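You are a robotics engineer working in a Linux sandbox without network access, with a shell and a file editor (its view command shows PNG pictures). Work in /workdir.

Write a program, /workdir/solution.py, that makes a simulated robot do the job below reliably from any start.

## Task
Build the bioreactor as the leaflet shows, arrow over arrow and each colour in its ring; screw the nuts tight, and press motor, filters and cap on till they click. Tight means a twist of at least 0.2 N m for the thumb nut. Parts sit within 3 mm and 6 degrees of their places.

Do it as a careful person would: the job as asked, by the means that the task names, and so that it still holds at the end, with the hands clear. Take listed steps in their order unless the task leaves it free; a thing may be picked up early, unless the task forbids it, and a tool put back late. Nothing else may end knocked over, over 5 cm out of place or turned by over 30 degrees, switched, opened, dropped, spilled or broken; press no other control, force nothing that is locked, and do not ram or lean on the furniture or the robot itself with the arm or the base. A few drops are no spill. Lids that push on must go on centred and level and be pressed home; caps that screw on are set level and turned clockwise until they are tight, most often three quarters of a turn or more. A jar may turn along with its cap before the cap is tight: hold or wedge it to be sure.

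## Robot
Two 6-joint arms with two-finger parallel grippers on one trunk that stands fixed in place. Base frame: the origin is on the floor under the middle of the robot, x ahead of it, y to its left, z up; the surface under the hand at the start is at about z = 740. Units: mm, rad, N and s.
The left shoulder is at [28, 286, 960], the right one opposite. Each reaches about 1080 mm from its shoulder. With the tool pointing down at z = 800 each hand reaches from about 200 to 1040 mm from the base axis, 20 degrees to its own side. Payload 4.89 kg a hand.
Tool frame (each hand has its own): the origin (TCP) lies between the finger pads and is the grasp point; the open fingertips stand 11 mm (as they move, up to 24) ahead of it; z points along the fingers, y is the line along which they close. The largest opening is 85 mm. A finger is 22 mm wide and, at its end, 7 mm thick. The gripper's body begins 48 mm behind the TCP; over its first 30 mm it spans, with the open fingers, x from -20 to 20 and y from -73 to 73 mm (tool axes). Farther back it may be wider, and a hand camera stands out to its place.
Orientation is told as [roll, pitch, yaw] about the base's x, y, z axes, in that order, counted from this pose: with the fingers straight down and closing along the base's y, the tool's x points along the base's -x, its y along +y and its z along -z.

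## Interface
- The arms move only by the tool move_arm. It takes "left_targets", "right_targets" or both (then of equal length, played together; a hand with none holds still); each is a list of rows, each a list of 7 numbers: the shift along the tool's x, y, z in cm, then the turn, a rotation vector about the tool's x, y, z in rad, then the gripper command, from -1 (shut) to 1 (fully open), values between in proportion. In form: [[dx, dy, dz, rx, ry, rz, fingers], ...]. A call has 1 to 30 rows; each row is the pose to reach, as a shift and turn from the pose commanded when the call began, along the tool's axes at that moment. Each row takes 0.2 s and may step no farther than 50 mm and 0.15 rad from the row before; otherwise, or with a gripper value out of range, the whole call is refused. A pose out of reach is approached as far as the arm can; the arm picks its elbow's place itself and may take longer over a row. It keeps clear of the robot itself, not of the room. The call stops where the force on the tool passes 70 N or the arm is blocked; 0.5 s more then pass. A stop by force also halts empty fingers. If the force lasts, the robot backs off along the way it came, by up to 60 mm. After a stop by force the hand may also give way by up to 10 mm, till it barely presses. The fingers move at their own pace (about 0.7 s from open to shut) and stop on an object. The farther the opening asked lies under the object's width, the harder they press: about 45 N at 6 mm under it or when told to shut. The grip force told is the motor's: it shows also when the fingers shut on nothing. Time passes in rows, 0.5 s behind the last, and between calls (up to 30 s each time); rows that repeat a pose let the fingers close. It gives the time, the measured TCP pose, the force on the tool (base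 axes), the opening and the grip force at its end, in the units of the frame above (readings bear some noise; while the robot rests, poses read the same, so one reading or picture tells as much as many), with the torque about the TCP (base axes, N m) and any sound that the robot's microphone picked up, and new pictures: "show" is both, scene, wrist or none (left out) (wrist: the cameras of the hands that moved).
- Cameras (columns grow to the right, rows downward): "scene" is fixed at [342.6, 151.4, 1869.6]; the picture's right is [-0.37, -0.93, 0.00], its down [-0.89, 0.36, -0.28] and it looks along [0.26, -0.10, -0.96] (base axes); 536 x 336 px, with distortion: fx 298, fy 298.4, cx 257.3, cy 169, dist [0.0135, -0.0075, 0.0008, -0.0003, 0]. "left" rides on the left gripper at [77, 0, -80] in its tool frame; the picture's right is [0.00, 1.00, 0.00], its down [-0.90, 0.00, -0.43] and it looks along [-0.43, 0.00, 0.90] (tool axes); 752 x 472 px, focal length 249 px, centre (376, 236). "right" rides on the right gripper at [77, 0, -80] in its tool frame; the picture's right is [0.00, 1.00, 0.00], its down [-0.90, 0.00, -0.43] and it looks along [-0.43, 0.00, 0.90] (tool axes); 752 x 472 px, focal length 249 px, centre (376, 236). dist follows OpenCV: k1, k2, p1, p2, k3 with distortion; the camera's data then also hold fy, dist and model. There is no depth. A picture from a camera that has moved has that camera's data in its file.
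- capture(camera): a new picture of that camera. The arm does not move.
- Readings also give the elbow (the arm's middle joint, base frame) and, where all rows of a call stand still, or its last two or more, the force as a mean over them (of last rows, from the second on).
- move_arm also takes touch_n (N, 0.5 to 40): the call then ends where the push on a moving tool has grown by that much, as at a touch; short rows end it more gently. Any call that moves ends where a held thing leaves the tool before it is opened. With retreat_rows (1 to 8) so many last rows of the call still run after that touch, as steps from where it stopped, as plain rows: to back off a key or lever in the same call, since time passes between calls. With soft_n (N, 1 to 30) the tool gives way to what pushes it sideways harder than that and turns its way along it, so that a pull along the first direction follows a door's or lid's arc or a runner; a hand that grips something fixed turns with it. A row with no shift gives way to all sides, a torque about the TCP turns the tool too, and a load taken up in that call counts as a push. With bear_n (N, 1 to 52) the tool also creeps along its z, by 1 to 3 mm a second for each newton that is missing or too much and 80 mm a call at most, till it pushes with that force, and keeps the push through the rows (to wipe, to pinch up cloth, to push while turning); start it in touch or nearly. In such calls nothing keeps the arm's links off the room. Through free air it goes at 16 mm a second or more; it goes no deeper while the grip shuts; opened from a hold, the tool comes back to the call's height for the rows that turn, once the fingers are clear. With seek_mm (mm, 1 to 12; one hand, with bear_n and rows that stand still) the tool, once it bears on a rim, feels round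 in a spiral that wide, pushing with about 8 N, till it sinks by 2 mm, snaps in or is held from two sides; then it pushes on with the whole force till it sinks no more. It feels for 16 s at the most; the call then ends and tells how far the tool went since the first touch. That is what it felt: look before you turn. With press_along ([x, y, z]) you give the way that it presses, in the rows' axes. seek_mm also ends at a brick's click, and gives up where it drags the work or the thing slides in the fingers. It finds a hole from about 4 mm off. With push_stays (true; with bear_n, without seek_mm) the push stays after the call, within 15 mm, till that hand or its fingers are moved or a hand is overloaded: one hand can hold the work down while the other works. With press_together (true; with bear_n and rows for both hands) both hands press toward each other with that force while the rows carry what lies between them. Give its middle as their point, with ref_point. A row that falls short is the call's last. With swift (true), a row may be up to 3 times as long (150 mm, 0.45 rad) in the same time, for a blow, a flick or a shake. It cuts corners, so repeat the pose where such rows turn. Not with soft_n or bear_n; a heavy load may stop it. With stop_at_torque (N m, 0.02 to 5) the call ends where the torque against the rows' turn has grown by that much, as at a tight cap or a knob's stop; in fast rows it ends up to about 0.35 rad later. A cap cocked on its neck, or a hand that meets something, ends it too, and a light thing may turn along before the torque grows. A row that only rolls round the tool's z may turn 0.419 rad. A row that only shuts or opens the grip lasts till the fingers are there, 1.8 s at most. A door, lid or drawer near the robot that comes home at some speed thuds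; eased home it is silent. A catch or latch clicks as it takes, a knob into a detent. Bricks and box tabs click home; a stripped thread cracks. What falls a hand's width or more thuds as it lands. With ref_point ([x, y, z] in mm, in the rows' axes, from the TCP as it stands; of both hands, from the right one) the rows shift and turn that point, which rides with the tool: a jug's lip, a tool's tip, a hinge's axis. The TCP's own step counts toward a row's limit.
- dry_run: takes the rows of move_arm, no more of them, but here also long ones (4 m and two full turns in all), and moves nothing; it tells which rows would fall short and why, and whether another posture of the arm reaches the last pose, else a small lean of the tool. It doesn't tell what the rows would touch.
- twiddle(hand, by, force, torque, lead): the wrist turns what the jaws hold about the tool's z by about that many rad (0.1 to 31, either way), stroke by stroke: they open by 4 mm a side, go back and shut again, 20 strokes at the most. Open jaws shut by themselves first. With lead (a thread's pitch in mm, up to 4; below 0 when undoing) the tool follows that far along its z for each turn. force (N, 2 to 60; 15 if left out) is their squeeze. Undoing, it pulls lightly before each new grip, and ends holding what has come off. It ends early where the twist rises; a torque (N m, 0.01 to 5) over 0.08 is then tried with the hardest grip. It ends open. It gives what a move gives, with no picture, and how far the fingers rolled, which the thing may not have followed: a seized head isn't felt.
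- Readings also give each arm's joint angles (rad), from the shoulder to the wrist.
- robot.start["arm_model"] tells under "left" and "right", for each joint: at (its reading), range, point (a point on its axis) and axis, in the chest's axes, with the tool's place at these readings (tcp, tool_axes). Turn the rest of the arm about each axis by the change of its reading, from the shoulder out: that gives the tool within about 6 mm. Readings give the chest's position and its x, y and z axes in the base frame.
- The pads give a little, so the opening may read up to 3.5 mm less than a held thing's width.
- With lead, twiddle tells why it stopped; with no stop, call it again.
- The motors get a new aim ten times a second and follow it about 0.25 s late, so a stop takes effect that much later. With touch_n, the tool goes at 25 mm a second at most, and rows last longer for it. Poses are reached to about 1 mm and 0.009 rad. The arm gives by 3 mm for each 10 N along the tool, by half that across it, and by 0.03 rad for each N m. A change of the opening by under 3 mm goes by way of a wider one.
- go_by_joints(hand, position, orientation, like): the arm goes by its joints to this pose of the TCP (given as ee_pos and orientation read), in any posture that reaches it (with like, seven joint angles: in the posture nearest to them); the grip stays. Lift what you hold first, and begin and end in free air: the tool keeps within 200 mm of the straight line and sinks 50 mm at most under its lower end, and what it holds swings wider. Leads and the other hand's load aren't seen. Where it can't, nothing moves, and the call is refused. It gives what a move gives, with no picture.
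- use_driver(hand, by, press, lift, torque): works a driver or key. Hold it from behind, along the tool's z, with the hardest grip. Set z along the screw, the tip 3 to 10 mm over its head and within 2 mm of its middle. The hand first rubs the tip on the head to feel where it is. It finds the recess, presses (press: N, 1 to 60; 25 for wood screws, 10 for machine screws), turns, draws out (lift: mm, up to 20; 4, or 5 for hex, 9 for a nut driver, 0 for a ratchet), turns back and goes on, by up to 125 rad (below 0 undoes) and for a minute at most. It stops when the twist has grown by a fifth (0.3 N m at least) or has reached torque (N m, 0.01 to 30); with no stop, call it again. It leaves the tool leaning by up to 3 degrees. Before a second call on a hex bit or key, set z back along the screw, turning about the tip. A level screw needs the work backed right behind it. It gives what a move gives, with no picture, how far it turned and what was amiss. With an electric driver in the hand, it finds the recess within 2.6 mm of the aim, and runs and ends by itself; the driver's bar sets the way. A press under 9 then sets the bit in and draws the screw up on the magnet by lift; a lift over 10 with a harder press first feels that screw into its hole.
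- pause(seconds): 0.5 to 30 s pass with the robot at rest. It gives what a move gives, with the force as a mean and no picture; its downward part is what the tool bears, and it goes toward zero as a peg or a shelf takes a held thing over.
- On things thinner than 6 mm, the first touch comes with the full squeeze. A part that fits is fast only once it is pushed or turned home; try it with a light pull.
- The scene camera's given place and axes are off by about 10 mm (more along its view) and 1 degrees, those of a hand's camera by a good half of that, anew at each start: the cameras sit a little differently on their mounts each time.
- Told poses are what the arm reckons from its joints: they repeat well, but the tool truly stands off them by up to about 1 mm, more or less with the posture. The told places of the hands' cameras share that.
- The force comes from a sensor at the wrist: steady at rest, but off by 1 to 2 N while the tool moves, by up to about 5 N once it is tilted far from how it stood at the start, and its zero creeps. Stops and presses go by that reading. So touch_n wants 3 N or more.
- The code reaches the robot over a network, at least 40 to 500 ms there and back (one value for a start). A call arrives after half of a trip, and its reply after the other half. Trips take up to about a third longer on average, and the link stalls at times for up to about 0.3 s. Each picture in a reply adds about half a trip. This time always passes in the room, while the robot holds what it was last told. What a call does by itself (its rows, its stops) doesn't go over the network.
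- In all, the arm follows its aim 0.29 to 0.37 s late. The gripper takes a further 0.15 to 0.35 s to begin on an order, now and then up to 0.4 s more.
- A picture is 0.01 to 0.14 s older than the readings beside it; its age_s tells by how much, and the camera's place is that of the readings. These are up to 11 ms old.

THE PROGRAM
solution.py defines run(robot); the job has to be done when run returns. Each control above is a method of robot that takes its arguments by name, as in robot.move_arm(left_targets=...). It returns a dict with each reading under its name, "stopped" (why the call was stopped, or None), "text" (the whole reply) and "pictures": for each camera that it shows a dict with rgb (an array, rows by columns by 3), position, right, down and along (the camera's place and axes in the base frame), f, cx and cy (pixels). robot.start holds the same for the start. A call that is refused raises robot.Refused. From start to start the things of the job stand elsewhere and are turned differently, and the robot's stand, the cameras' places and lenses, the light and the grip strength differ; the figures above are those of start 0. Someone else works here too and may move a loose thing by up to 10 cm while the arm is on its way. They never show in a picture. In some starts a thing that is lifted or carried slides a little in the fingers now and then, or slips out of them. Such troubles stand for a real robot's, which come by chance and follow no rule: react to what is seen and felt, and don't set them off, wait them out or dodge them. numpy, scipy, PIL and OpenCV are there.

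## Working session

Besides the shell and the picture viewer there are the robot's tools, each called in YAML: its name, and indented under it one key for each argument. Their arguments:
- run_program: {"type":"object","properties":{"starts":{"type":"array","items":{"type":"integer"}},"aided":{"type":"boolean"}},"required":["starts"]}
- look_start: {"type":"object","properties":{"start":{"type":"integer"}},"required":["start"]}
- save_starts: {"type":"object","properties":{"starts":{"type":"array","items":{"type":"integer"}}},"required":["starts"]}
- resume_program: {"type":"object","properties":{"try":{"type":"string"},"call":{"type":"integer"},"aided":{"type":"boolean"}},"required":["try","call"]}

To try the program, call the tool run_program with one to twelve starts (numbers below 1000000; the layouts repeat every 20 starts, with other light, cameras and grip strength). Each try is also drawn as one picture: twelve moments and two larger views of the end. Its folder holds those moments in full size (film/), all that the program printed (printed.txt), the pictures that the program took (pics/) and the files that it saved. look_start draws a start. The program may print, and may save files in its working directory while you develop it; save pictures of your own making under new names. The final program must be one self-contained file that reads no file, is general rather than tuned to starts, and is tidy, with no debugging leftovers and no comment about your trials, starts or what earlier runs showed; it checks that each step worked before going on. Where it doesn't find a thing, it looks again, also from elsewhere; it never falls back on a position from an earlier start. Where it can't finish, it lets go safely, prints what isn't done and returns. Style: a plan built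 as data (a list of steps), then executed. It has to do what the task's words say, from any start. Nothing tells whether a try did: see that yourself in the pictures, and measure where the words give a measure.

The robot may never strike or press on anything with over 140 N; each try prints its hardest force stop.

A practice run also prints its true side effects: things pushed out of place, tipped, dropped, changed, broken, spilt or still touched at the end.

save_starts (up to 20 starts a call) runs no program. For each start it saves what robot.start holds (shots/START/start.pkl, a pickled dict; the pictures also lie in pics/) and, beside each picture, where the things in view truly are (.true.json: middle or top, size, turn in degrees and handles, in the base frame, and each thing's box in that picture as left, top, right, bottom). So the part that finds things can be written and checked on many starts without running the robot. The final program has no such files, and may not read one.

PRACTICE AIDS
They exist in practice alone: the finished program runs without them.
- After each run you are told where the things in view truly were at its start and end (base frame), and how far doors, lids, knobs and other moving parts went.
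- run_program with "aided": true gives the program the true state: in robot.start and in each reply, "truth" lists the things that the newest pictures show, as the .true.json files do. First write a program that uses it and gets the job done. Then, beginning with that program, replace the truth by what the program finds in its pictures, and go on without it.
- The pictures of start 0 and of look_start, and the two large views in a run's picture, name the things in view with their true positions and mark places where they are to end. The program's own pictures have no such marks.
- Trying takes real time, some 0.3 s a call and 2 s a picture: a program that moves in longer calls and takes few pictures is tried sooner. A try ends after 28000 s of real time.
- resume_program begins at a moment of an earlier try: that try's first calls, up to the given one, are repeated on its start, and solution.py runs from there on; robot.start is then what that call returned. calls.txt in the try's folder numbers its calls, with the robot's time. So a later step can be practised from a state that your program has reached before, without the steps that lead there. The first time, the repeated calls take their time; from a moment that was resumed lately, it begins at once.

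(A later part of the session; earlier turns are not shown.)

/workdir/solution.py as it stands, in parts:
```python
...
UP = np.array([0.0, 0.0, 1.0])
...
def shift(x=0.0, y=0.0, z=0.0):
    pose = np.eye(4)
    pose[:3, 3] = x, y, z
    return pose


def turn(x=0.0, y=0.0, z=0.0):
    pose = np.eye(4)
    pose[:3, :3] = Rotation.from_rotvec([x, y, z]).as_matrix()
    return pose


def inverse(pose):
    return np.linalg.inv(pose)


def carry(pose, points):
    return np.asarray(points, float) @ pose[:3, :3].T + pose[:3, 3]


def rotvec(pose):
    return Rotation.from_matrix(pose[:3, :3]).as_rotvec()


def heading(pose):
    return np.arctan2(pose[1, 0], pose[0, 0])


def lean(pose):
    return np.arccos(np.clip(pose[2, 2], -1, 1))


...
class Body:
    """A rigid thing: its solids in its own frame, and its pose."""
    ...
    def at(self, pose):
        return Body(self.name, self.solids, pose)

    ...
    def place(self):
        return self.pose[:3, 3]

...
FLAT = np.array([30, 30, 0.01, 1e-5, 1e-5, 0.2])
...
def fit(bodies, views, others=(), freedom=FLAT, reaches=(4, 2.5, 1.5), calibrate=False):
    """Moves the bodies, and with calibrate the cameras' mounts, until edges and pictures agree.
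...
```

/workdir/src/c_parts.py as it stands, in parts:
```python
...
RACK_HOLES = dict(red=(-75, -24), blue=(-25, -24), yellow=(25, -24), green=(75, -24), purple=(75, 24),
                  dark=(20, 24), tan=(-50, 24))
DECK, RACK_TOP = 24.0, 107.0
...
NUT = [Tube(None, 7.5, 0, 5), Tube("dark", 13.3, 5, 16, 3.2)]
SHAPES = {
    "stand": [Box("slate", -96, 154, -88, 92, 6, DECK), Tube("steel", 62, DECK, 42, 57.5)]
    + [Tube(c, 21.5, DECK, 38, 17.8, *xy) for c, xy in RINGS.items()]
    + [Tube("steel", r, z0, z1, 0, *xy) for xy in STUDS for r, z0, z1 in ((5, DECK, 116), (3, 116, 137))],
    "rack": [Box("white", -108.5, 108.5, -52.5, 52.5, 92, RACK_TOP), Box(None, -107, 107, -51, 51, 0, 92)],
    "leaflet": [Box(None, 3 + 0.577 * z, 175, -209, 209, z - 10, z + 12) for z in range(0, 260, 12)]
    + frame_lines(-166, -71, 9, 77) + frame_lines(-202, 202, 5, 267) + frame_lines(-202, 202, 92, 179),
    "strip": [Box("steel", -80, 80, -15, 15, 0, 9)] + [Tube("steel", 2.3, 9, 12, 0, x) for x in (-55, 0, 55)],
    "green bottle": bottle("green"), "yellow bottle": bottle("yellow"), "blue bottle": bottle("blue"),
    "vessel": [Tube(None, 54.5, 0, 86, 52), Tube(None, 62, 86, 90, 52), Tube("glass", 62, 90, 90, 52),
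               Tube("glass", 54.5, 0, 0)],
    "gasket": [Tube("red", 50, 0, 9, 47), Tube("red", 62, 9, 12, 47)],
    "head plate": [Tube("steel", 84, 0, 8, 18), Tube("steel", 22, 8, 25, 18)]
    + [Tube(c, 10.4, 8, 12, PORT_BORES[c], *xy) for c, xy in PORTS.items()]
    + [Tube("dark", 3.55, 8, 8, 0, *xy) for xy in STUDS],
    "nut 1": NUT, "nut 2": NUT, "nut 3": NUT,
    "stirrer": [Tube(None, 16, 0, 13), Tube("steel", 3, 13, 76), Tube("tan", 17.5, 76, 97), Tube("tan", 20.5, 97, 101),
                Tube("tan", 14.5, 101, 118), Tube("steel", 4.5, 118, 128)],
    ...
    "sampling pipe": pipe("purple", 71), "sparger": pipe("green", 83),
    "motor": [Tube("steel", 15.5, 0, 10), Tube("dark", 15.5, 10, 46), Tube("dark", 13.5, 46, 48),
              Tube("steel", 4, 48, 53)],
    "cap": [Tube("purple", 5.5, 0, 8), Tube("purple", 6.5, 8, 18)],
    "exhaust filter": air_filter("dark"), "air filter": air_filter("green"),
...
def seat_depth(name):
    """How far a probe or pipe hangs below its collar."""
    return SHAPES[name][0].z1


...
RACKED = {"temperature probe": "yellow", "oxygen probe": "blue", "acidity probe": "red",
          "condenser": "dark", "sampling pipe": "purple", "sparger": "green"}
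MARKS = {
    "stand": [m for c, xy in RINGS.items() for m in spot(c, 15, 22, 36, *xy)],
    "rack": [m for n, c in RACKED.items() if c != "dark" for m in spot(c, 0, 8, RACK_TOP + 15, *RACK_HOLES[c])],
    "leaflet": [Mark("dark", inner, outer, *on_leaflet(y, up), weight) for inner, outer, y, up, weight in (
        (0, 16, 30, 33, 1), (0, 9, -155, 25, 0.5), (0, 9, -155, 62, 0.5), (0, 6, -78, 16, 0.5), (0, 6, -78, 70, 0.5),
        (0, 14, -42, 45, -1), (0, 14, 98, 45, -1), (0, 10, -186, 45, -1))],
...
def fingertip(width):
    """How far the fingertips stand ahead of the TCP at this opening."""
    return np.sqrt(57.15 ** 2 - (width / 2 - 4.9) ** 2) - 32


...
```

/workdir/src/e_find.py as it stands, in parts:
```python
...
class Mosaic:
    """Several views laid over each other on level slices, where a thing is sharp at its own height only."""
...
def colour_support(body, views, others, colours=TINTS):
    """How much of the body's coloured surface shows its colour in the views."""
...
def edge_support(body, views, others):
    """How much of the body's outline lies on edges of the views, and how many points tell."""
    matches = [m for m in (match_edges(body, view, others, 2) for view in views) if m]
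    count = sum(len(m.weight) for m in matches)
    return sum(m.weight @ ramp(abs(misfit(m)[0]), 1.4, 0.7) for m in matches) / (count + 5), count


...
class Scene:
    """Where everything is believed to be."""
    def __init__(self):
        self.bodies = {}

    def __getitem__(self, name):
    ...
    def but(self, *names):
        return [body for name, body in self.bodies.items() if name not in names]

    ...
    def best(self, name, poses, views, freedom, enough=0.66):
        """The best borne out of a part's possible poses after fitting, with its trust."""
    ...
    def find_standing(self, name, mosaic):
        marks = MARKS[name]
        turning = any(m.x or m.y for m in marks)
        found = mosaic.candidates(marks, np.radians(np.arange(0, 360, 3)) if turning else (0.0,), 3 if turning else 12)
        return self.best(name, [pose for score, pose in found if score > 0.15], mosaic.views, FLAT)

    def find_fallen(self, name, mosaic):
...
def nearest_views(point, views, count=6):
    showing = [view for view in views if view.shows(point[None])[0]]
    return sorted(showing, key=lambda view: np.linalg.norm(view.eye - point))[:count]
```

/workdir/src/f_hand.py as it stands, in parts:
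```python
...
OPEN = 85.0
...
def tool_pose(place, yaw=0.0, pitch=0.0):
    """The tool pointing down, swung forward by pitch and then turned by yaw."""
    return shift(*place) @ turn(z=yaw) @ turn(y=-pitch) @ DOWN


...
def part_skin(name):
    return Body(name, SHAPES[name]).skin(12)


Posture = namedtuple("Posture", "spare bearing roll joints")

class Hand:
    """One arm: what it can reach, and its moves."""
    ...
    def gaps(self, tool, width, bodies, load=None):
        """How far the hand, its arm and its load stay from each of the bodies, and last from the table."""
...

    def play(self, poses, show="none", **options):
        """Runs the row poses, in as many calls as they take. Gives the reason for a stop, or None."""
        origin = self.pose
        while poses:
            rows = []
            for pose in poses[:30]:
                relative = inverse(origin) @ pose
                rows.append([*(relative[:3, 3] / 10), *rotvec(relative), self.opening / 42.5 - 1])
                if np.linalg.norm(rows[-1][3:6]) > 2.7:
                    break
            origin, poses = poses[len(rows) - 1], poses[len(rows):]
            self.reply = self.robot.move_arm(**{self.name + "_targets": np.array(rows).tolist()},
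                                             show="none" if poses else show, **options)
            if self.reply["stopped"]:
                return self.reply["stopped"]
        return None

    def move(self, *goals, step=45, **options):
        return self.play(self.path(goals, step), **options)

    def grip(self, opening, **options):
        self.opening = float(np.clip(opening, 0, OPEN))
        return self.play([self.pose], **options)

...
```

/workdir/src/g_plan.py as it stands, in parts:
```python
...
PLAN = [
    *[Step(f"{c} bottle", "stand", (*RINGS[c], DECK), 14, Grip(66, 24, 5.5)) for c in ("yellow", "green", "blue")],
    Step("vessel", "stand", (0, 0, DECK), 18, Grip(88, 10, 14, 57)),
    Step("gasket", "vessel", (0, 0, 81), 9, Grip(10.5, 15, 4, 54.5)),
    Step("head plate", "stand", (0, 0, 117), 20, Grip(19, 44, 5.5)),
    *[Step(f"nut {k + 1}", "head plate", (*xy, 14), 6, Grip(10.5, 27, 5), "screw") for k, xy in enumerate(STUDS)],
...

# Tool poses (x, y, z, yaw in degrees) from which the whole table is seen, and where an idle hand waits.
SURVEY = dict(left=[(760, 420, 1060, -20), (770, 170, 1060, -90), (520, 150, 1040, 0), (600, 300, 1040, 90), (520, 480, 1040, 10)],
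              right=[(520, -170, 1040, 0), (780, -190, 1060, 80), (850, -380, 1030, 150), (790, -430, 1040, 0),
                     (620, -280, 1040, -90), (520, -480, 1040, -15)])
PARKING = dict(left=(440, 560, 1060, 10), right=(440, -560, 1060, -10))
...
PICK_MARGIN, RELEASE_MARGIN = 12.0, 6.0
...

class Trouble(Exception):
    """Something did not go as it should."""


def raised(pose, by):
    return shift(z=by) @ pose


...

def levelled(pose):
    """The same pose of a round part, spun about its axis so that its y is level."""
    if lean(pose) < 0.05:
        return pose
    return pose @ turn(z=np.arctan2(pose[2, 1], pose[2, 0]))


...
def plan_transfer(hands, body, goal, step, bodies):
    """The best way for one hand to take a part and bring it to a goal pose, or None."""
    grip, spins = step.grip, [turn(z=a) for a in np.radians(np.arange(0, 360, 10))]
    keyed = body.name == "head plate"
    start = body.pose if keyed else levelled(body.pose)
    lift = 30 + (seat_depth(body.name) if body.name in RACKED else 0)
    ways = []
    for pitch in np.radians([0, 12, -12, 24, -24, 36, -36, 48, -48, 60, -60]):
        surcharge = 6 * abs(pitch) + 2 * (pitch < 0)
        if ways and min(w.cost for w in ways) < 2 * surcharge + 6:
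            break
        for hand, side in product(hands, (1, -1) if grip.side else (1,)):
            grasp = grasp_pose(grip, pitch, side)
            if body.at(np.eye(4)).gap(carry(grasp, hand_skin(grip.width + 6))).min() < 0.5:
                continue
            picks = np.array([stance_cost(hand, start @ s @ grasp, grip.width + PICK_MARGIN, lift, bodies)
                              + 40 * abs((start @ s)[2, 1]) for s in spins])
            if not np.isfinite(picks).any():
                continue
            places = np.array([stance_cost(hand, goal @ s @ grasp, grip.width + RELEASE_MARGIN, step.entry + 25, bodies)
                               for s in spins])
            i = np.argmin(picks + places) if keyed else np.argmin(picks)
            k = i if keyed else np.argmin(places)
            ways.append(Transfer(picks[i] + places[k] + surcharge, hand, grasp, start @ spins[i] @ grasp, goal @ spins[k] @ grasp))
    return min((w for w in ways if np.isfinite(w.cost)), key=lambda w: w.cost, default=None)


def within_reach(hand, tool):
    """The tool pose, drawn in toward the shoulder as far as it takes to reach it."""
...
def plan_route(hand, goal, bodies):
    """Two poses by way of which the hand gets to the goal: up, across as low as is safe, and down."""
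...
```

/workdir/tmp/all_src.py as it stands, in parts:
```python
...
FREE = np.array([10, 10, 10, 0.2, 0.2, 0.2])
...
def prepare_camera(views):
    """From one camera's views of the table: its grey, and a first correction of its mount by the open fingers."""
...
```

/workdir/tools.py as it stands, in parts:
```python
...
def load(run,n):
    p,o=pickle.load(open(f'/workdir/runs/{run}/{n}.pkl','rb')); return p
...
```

```bash
cd /workdir; python3 - <<'EOF'
p='src/f_hand.py'; s=open(p).read()
a=s.index("    def play("); b=s.index("    def move(")
s=s[:a]+'''    def send(self, rows, show="none", **options):
        """One call with these shifts (mm) and turns. Gives the reason for a stop, or None."""
        rows = np.c_[np.array(rows) * [0.1, 0.1, 0.1, 1, 1, 1], np.full(len(rows), 2 * self.opening / OPEN - 1)]
        self.reply = self.robot.move_arm(**{self.name + "_targets": rows.tolist()}, show=show, **options)
        stop = self.reply["stopped"]
        if self.load and stop and "left the tool" in stop:
            raise Trouble(f"the {self.load.name} slipped out of the fingers")
        return stop

    def play(self, poses, show="none", **options):
        """Runs the row poses, in as many calls as they take. Gives the reason for a stop, or None."""
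        origin, stop = self.pose, None
        while poses and not stop:
            rows = []
            for pose in poses[:30]:
                relative = inverse(origin) @ pose
                rows.append([*relative[:3, 3], *rotvec(relative)])
                if np.linalg.norm(rows[-1][3:]) > 2.7:
                    break
            origin, poses = poses[len(rows) - 1], poses[len(rows):]
            stop = self.send(rows, "none" if poses else show, **options)
        return stop

'''+s[b:]
s=s.replace('''    def grip(self''','''    def twist(self, angle, pace, about, **options):
        """Turns about the upright through a point, clockwise from above, by pace a row at most."""
        own = inverse(self.pose)
        axis = own[:3, :3] @ -UP
        if axis[2] > 0.9995:
            axis = UP
        else:
            pace, options["ref_point"] = min(pace, 0.14), carry(own, about).tolist()
        count = min(int(np.ceil(abs(angle) / pace)), 30)
        turns = np.sign(angle) * np.minimum(pace * np.arange(1, count + 1), abs(angle))
        return self.send([[0, 0, 0, *(a * axis)] for a in turns], **options)

    def press(self, force, rows=1, **options):
        """Bears straight down with this force."""
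        return self.send([np.zeros(6)] * rows, bear_n=force, press_along=(-self.pose[2, :3]).tolist(), **options)

    def grip(self''')
s=s.replace('''Posture = namedtuple''','''class Trouble(Exception):
    """Something did not go as it should."""


Posture = namedtuple''')
open(p,'w').write(s)
p='src/g_plan.py'; s=open(p).read()
s=s.replace('''class Trouble(Exception):
    """Something did not go as it should."""


''','')
open(p,'w').write(s)
EOF
cat > src/h_build.py <<'EOF'
# ----------------------------------------------------------------------------- building

SURE = 0.45
BULKY = ("stand", "rack", "leaflet", "head plate")
NEAR = np.array([2, 2, 0.01, 1e-5, 1e-5, 0.02])
IN_HAND = np.array([1.5, 0.5, 1.0, 0.01, 0.03, 0.01])


def note(*words):
    print(*words)


class Builder:
    """Carries out the plan, step by step, and checks each step."""

    def __init__(self, robot):
        self.hands = [Hand(robot, "right"), Hand(robot, "left")]
        self.scene = Scene()
        self.built = ["stand"]
        self.origin = None

    # ---- getting about

    def travel(self, hand, goal, **options):
        """Brings the hand to a pose by a clear way, with the other hand parked."""
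        for other in self.hands:
            x, y, z, yaw = PARKING[other.name]
            if other is not hand and np.linalg.norm(other.pose[:3, 3] - [x, y, z]) > 100:
                other.opening = OPEN
                self.go(other, tool_pose((x, y, z), np.radians(yaw)))
        self.go(hand, goal, **options)

    def go(self, hand, goal, **options):
        for _ in range(2):
            obstacles = self.scene.but(hand.load.name) if hand.load else self.scene.but()
            stop = hand.move(*plan_route(hand, goal, obstacles), goal, **options)
            off = inverse(goal) @ hand.pose
            if stop:
                raise Trouble(f"the {hand.name} arm was stopped on its way: {stop}")
            if np.linalg.norm(off[:3, 3]) < 8 and np.linalg.norm(rotvec(off)) < 0.06:
                return
        raise Trouble(f"the {hand.name} arm fell short")

    # ---- looking

    def tour(self, variant=0):
        """Views of the whole table; each variant sees it from other places."""
        views = []
        for hand in self.hands:
            hand.opening = OPEN
            for x, y, z, yaw in SURVEY[hand.name]:
                goal = tool_pose((x + 35 * variant, y - 40 * hand.side * variant, z), np.radians(yaw - 25 * variant))
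                self.travel(hand, within_reach(hand, goal), show="wrist")
                views.append(hand.view())
        return views

    def survey(self):
        """Calibrates both cameras and finds everything on the table."""
        scene, views = self.scene, [hand.view() for hand in self.hands]
        for variant in range(3):
            views += self.tour(variant)
            if variant == 0:
                for hand in self.hands:
                    prepare_camera([view for view in views if view.camera is hand.camera])
                mosaic = Mosaic(views)
                landmarks = [scene.find_standing(name, mosaic) for name in ("stand", "rack", "head plate", "gasket", "blue bottle")]
                landmarks = [body for trust, body in landmarks if trust > 0.3]
                fit(landmarks, views, landmarks, reaches=(6, 4, 3, 2, 1.5), calibrate=True)
            self.locate([name for name in SHAPES if name not in scene.bodies], views)
            if all(name in scene.bodies for name in SHAPES if name != "strip"):
                return
        raise Trouble("not found: " + ", ".join(name for name in SHAPES if name not in scene.bodies))

    def locate(self, names, views, hints=()):
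        """Searches the views for these things, wherever and however they lie."""
        scene, plain, masked = self.scene, Mosaic(views), None
        for name in names:
            found = [scene.best(name, hints, views, FREE)]
            if name in RACKED and "rack" in scene.bodies:
                hole = scene["rack"].pose @ shift(*RACK_HOLES[RACKED[name]], RACK_TOP - seat_depth(name))
                found.append(scene.best(name, [hole], views, NEAR))
            elif name in BULKY:
                found.append(scene.find_standing(name, plain))
            elif name in MARKS:
                masked = masked or Mosaic(views, [body for body in scene.but(name) if body.name in BULKY])
                found.append(scene.find_standing(name, masked))
            if max(trust for trust, _ in found) < SURE + 0.1 and name in STEPS and name != "vessel":
                found.append(scene.find_fallen(name, plain))
            trust, body = max(found, key=lambda entry: entry[0])
            note("locate", name, round(trust, 2), body and body.place.round(1), body and round(np.degrees(lean(body.pose))))
            if trust > SURE:
                scene.bodies[name], scene.witnesses[name] = body, nearest_views(body.middle, views, 4)
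        if all(name in names and name in scene.bodies for name in ("air filter", "exhaust filter")):
            poses = [scene["air filter"].pose, scene["exhaust filter"].pose]
            poses.sort(key=lambda pose: -colour_support(scene["air filter"].at(pose), views, scene.but("exhaust filter"), ["green"]))
            scene["air filter"].pose, scene["exhaust filter"].pose = poses

    def relocate(self, name, hand, hints):
        """Looks for a thing that is not where it was: round the hand first, then all over the table."""
        self.scene.bodies.pop(name, None)
        x, y = hand.pose[:2, 3]
        views = []
        for dx, dy, yaw in ((0, 0, 0), (-30, 70, 1.4), (-30, -70, -1.4)):
            self.travel(hand, within_reach(hand, tool_pose((x + dx, y + dy, 1040 if x > 780 else 980), yaw)), show="wrist")
            views.append(hand.view())
        for variant in range(3):
            self.locate([name], views, hints)
            if name in self.scene.bodies:
                return
            views += self.tour(variant) if variant < 2 else []
        raise Trouble(f"the {name} is nowhere to be seen")

    def refit(self, body, view, freedom, hiding=()):
        """The body as a close view shows it, and how far that is to be trusted."""
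        body, others = body.at(body.pose), self.scene.but(body.name) + list(hiding)
        tilted = lean(body.pose) > 0.1
        views = [view] + (self.scene.witnesses.get(body.name, []) if tilted else [])
        fit([body], views, others, FREE / 4 if tilted else freedom, (5, 3, 2, 1.5))
        trust = edge_support(body, [view], others)[0]
        note("  refit", body.name, round(trust, 2), (body.place - self.scene[body.name].place).round(2), round(heading(body.pose) - heading(self.scene[body.name].pose), 4))
        return body, trust

    def track(self, base, view, hiding=()):
        """Follows the whole assembly as a close view shows it, and then the thing that the next part sits on."""
        scene = self.scene
        anchor = "head plate" if "head plate" in self.built else "stand"
        body, trust = self.refit(scene[anchor], view, NEAR, hiding)
        if trust < 0.3:
            raise Trouble(f"the {anchor} is not where it was")
        change = body.pose @ inverse(scene[anchor].pose)
        for name in self.built:
            scene[name].pose = change @ scene[name].pose
        if base != anchor:
            scene.bodies[base] = self.refit(scene[base], view, NEAR / 2, hiding)[0]

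    # ---- taking a part

    def pick(self, step, way):
        hand, grip, scene = way.hand, step.grip, self.scene
        body = scene[step.part].at(way.pick @ inverse(way.grasp))
        hand.opening = grip.width + PICK_MARGIN
        top = carry(body.pose, part_skin(body.name))[:, 2].max()
        above = top - carry(way.pick, [0, 0, fingertip(grip.width)])[2] + 12
        self.travel(hand, within_reach(hand, raised(way.pick, above + 20)), show="wrist")
        for heights in ((above, 0), (0,)):
            body, trust = self.refit(body, hand.view(), FLAT)
            if trust < 0.35:
                raise Trouble(f"the {body.name} is not where it was")
            tool = body.pose @ way.grasp
            if np.linalg.norm((tool - hand.pose)[:3, 3]) > 1.2:
                if hand.move(*[raised(tool, z) for z in heights], step=5, touch_n=5, show="wrist" if heights[0] else "none"):
                    raise Trouble(f"the fingers met something at the {body.name}")
        self.origin = hand.pose
        hand.grip(0)
        if abs(hand.width - grip.width) > 4:
            raise Trouble(f"the fingers missed the {body.name}")
        held = inverse(self.origin) @ body.pose
        hand.load = body.at(shift(y=-carry(held, carry(way.grasp, [0, 0, fingertip(grip.width)]))[1]) @ held)
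        hand.move(raised(hand.pose, lift_height(body.name)), step=12)

    # ---- putting it in its place

    def aim(self, hand, step, seat):
        """From a view of the held part over its seat, the tool pose that seats it."""
        view = hand.view()
        held = hand.load.at(hand.pose @ hand.load.pose)
        pivot = hand.pose @ shift(z=fingertip(step.grip.width) - step.grip.depth)
        fit([held], [view], self.scene.but(held.name), IN_HAND, (5, 3, 2, 1.5), pivot)
        change = inverse(pivot) @ held.pose @ inverse(hand.pose @ hand.load.pose) @ pivot
        note("  in hand", round(edge_support(held, [view], self.scene.but(held.name))[0], 2), change[:3, 3].round(2), rotvec(change).round(3))
        hand.load = held.at(inverse(hand.pose) @ held.pose)
        self.scene.bodies[held.name] = held
        self.track(step.base, view)
        return self.scene[step.base].pose @ seat @ inverse(hand.load.pose)

    def lower(self, hand, tool, entry):
        """Lowers the tool until it touches; gives its height over the seated pose."""
        heights = [hand.pose[2, 3] - tool[2, 3]]
        while heights[-1] > -3:
            careful = heights[-1] < 8 or entry - 4 < heights[-1] < entry + 6
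            heights.append(heights[-1] - (1.2 if careful else 4))
        hand.play([raised(tool, z) for z in heights[1:]], touch_n=5)
        note("  lowered", (hand.pose - tool)[:3, 3].round(2))
        return hand.pose[2, 3] - tool[2, 3]

    def insert(self, hand, step, seat):
        tool = self.scene[step.base].pose @ seat @ inverse(hand.load.pose)
        self.travel(hand, raised(tool, step.entry + 16), show="wrist")
        for _ in range(3):
            tool = self.aim(hand, step, seat)
            hand.move(raised(tool, step.entry + 7), step=5, show="wrist")
            tool = self.aim(hand, step, seat)
            slack = 5 if step.finish == "click" else 2.5
            left = self.lower(hand, tool, step.entry)
            if left > slack:
                hand.press(8, seek_mm=3)
                left = hand.pose[2, 3] - tool[2, 3]
                note("  sought", (hand.pose - tool)[:3, 3].round(2))
            if left < slack:
                return
            hand.move(raised(hand.pose, step.entry + 16 - left), step=8, show="wrist")
        raise Trouble(f"the {step.part} does not go in")

    def click(self, hand, step):
        for force in (12, 20, 30, 40):
            hand.press(force, rows=6)
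            if "click" in hand.reply["text"]:
                return
        raise Trouble(f"the {step.part} did not click")

    def screw(self, hand, step):
        """Runs the nut down in long strokes with a light grip, and tightens it with a hard one."""
        nut = hand.pose @ hand.load.pose
        width, others = hand.width, self.scene.but(step.part)
        hand.load = None

        def room(sense):
            angle = 0
            while abs(angle) < 6:
                tool = nut @ turn(z=angle + 0.1 * sense) @ inverse(nut) @ hand.pose
                posture = hand.posture(tool)
                if posture.spare < 8 or hand.gaps(tool, width + 8, others).min() < 2:
                    break
                angle += 0.1 * sense
            return abs(angle)
        hand.grip(width - 2)
        for stroke in range(14):
            stop = hand.twist(room(-1), 0.4, nut[:3, 3], stop_at_torque=0.1, bear_n=3)
            hand.grip(width + 8)
            if stop:
                break
            hand.twist(-room(1), 0.4, nut[:3, 3])
            hand.grip(width - 2)
        hand.twist(-min(room(1), 1.5), 0.4, nut[:3, 3])
        for _ in range(2):
            hand.grip(0)
            hand.twist(0.9, 0.03, nut[:3, 3], stop_at_torque=0.3)
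            hand.grip(width + 8)

    def release(self, hand, step):
        hand.load = None
        hand.grip(step.grip.width + RELEASE_MARGIN)
        hand.move(raised(hand.pose, 55), step=15, show="wrist")

    def do(self, step):
        scene = self.scene
        goal = scene[step.base].pose @ shift(*step.seat)
        way = plan_transfer(self.hands, scene[step.part], goal, step, scene.but(step.part))
        if way is None:
            raise Trouble(f"no hand can bring the {step.part} to its place")
        note("step", step.part, way.hand.name, round(way.cost, 1), "pitch", round(np.degrees(np.arcsin(way.grasp[0, 2]))))
        seat = inverse(scene[step.base].pose) @ way.place @ inverse(way.grasp)
        self.pick(step, way)
        self.insert(way.hand, step, seat)
        if step.finish == "click":
            self.click(way.hand, step)
        if step.finish == "screw":
            self.screw(way.hand, step)
            seat = seat @ shift(z=-step.entry)
        self.release(way.hand, step)
        scene[step.part].pose = scene[step.base].pose @ seat
        view = way.hand.view()
        self.track(step.base, view)
        scene[step.part].pose = scene[step.base].pose @ seat
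        body, trust = self.refit(scene[step.part], view, NEAR)
        scene.bodies[step.part] = body
        self.built.append(step.part)

    def run(self):
        if not self.scene.bodies:
            self.survey()
        for step in PLAN:
            if step.part not in self.built:
                self.do(step)


def run(robot):
    try:
        Builder(robot).run()
    except Trouble as trouble:
        print("Not done:", trouble)
EOF
python3 - <<'EOF'
p='/workdir/src/g_plan.py'; s=open(p).read()
s=s.replace('''    lift = 30 + (seat_depth(body.name) if body.name in RACKED else 0)
''','''    lift = lift_height(body.name)
''')
s=s.replace('''def levelled(''','''def lift_height(name):
    return 15 + seat_depth(name) if name in RACKED else 25


def levelled(''')
s=s.replace('''
# Tool poses (x''','''STEPS = {step.part: step for step in PLAN}

# Tool poses (x''')
open(p,'w').write(s)
p='/workdir/src/e_find.py'; s=open(p).read()
s=s.replace("        self.bodies = {}\n","        self.bodies, self.witnesses = {}, {}\n")
open(p,'w').write(s)
p='/workdir/src/c_parts.py'; s=open(p).read()
# order of the shapes = order of the search
a=s.index('    "green bottle": bottle'); b=s.index('    "vessel": [Tube')
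bot=s[a:b]; s=s[:a]+s[b:]
a=s.index('    "nut 1": NUT'); b=s.index('    "stirrer": [Tube'); nut=s[a:b]; s=s[:a]+s[b:]
s=s.replace('    "motor": [Tube',bot+'    "motor": [Tube').replace('    "cap": [Tube',nut+'    "cap": [Tube')
a=s.index('    "head plate": [Tube'); b=s.index('    "stirrer": [Tube'); pl=s[a:b]; s=s[:a]+s[b:]
s=s.replace('    "strip": [Box',pl+'    "strip": [Box')
open(p,'w').write(s)
EOF
cat > devlog.py <<'EOF'
# ---- development wrapper (not part of the final program)
import pickle as _pk, base64 as _b64, traceback as _tb, time as _time
class _Log:
    def __init__(s,r):
        s._r=r; s.start=r.start; s.Refused=r.Refused; s.n=_N0; s.f=open('calls.log','w'); s.p=open('replies.pkl','wb'); s.keep(None,None,r.start)
    def keep(s,name,k,o):
        o=dict(o); o['pictures']={c:{**p,'rgb':cv2.imencode('.png',p['rgb'])[1]} for c,p in (o.get('pictures') or {}).items()}
        _pk.dump((s.n,name,k,o),s.p); s.p.flush()
    def __getattr__(s,name):
        fn=getattr(s._r,name)
        def call(**k):
            o=fn(**k); s.n+=1; s.keep(name,k,o)
            h=k.get('hand') or k.get('camera') or ('left' if 'left_targets' in k else 'right')
            opt=' '.join(f'{a}={np.round(b,2) if isinstance(b,(list,float)) else b}' for a,b in k.items() if not a.endswith('_targets') and b!='none')
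            rows=k.get(h+'_targets')
            line=f"#{s.n} {name if name!='move_arm' else ''}{h[0]} {opt}"
            if rows: line+=f" n={len(rows)} {[round(v,2) for v in rows[-1]]}".replace(', ',',').replace('-0.0,','0,').replace('0.0,','0,')
            if h+'_ee_pos' in o:
                line+=f" -> t={o['time']} p={o[h+'_ee_pos']} o={o[h+'_orientation']} F={o[h+'_force']} T={o[h+'_torque']} w={o[h+'_gripper_width']} g={o[h+'_grip_force']}".replace(', ',',')
                ex=[l for l in o['text'].split('\n') if l and not l.startswith(('left_','right_','time','chest','left joints','right joints','pictures','stopped'))]
                if o['stopped']: line+=f" STOP={o['stopped'].split(';')[0]}"
                if ex: line+=f" {ex}"
            s.f.write(line+'\n'); s.f.flush()
            return o
        return call
def note(*a):
    _LOG.f.write('   >> '+' '.join(str(x) for x in a)+'\n'); _LOG.f.flush()
_do=Builder.do
def _do2(self,step):
    st=dict(n=_LOG.n,part=step.part,poses={k:b.pose for k,b in self.scene.bodies.items()},built=list(self.built),cams={h.name:(h.camera.mount,h.camera.grey,h.opening) for h in self.hands})
    _pk.dump(st,open(f'state_{_LOG.n:04d}.pkl','wb')); note('STATE',_LOG.n,step.part,'cpu',round(_time.process_time()),'wall',round(_time.time()-_T0))
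    if step.part==_UNTIL: raise SystemError('until')
    return _do(self,step)
Builder.do=_do2
_init=Builder.__init__
def _init2(self,robot):
    if _STATE:
        st=_pk.loads(_b64.b64decode(_STATE)); robot.start={**st['start'],**{k:v for k,v in robot.start.items() if k!='pictures'},'pictures':st['start']['pictures']}
    _init(self,robot); globals()['_B']=self
    if _STATE:
        self.scene.bodies={k:Body(k,SHAPES[k],np.array(p)) for k,p in st['poses'].items()}; self.built=st['built']
        for h in self.hands:
            m,g,h.opening=st['cams'][h.name]; h.camera.mount=np.array(m); h.camera.grey=np.array(g,np.float32); h.reply={**h.reply,'pictures':{}}
Builder.__init__=_init2
_run=run
def run(robot):
    global _LOG,_T0
    _T0=_time.time()
    np.set_printoptions(precision=3,suppress=True,linewidth=170)
    _LOG=_Log(robot)
    try: _run(_LOG)
    except SystemError: pass
    except Exception: note(_tb.format_exc()); print(_tb.format_exc()[-600:])
    note('END wall',round(_time.time()-_T0))
EOF
cat > mk.py <<'EOF'
"""mk.py [until=PART] [resume=RUN:CALL] [extra=file]  -> development solution.py"""
import sys,glob,pickle,base64,numpy as np
a=dict(x.split('=',1) for x in sys.argv[1:])
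s=''.join(open(f).read() for f in sorted(glob.glob('/workdir/src/*.py')))
state=None; n0=0
if 'resume' in a:
    run,n=a['resume'].split(':'); n0=int(n)
    st=pickle.load(open(f'/workdir/runs/{run}/state_{n0:04d}.pkl','rb'))
    s0=pickle.load(open('/workdir/shots/0/start.pkl','rb'))
    def plain(x):
        if isinstance(x,np.ndarray): return x.tolist()
        if isinstance(x,dict): return {k:plain(v) for k,v in x.items()}
        if isinstance(x,(list,tuple)): return [plain(v) for v in x]
        return x
    st['start']={'arm_model':s0['arm_model'],'chest position':s0['chest position'],'pictures':{c:{k:v for k,v in p.items() if k!='rgb'} for c,p in s0['pictures'].items()}}
    state=base64.b64encode(pickle.dumps(plain(st))).decode()
if 'extra' in a: s+='\n'+open(a['extra']).read()
s+=f"\n_STATE={state!r}\n_N0={n0}\n_UNTIL={a.get('until')!r}\n"+open('/workdir/devlog.py').read()
open('/workdir/solution.py','w').write(s)
compile(s,'solution.py','exec')
EOF
python3 mk.py until="head plate"; sed -n '/^SHAPES/,/^}/p' src/c_parts.py
```

```text
SHAPES = {
    "stand": [Box("slate", -96, 154, -88, 92, 6, DECK), Tube("steel", 62, DECK, 42, 57.5)]
    + [Tube(c, 21.5, DECK, 38, 17.8, *xy) for c, xy in RINGS.items()]
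    + [Tube("steel", r, z0, z1, 0, *xy) for xy in STUDS for r, z0, z1 in ((5, DECK, 116), (3, 116, 137))],
    "rack": [Box("white", -108.5, 108.5, -52.5, 52.5, 92, RACK_TOP), Box(None, -107, 107, -51, 51, 0, 92)],
    "leaflet": [Box(None, 3 + 0.577 * z, 175, -209, 209, z - 10, z + 12) for z in range(0, 260, 12)]
    + frame_lines(-166, -71, 9, 77) + frame_lines(-202, 202, 5, 267) + frame_lines(-202, 202, 92, 179),
    "head plate": [Tube("steel", 84, 0, 8, 18), Tube("steel", 22, 8, 25, 18)]
    + [Tube(c, 10.4, 8, 12, PORT_BORES[c], *xy) for c, xy in PORTS.items()]
    + [Tube("dark", 3.55, 8, 8, 0, *xy) for xy in STUDS],
    "strip": [Box("steel", -80, 80, -15, 15, 0, 9)] + [Tube("steel", 2.3, 9, 12, 0, x) for x in (-55, 0, 55)],
    "vessel": [Tube(None, 54.5, 0, 86, 52), Tube(None, 62, 86, 90, 52), Tube("glass", 62, 90, 90, 52),
               Tube("glass", 54.5, 0, 0)],
    "gasket": [Tube("red", 50, 0, 9, 47), Tube("red", 62, 9, 12, 47)],
    "stirrer": [Tube(None, 16, 0, 13), Tube("steel", 3, 13, 76), Tube("tan", 17.5, 76, 97), Tube("tan", 20.5, 97, 101),
                Tube("tan", 14.5, 101, 118), Tube("steel", 4.5, 118, 128)],
    "temperature probe": probe("yellow", 3), "oxygen probe": probe("blue", 6), "acidity probe": probe("red", 6),
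    "condenser": [Tube("steel", 5, 0, 15), Tube("dark", 10, 17, 29), Tube("steel", 10, 29, 64),
                  Tube("steel", 3, 64, 75)],
    "sampling pipe": pipe("purple", 71), "sparger": pipe("green", 83),
    "green bottle": bottle("green"), "yellow bottle": bottle("yellow"), "blue bottle": bottle("blue"),
    "motor": [Tube("steel", 15.5, 0, 10), Tube("dark", 15.5, 10, 46), Tube("dark", 13.5, 46, 48),
              Tube("steel", 4, 48, 53)],
    "nut 1": NUT, "nut 2": NUT, "nut 3": NUT,
    "cap": [Tube("purple", 5.5, 0, 8), Tube("purple", 6.5, 8, 18)],
    "exhaust filter": air_filter("dark"), "air filter": air_filter("green"),
}
```

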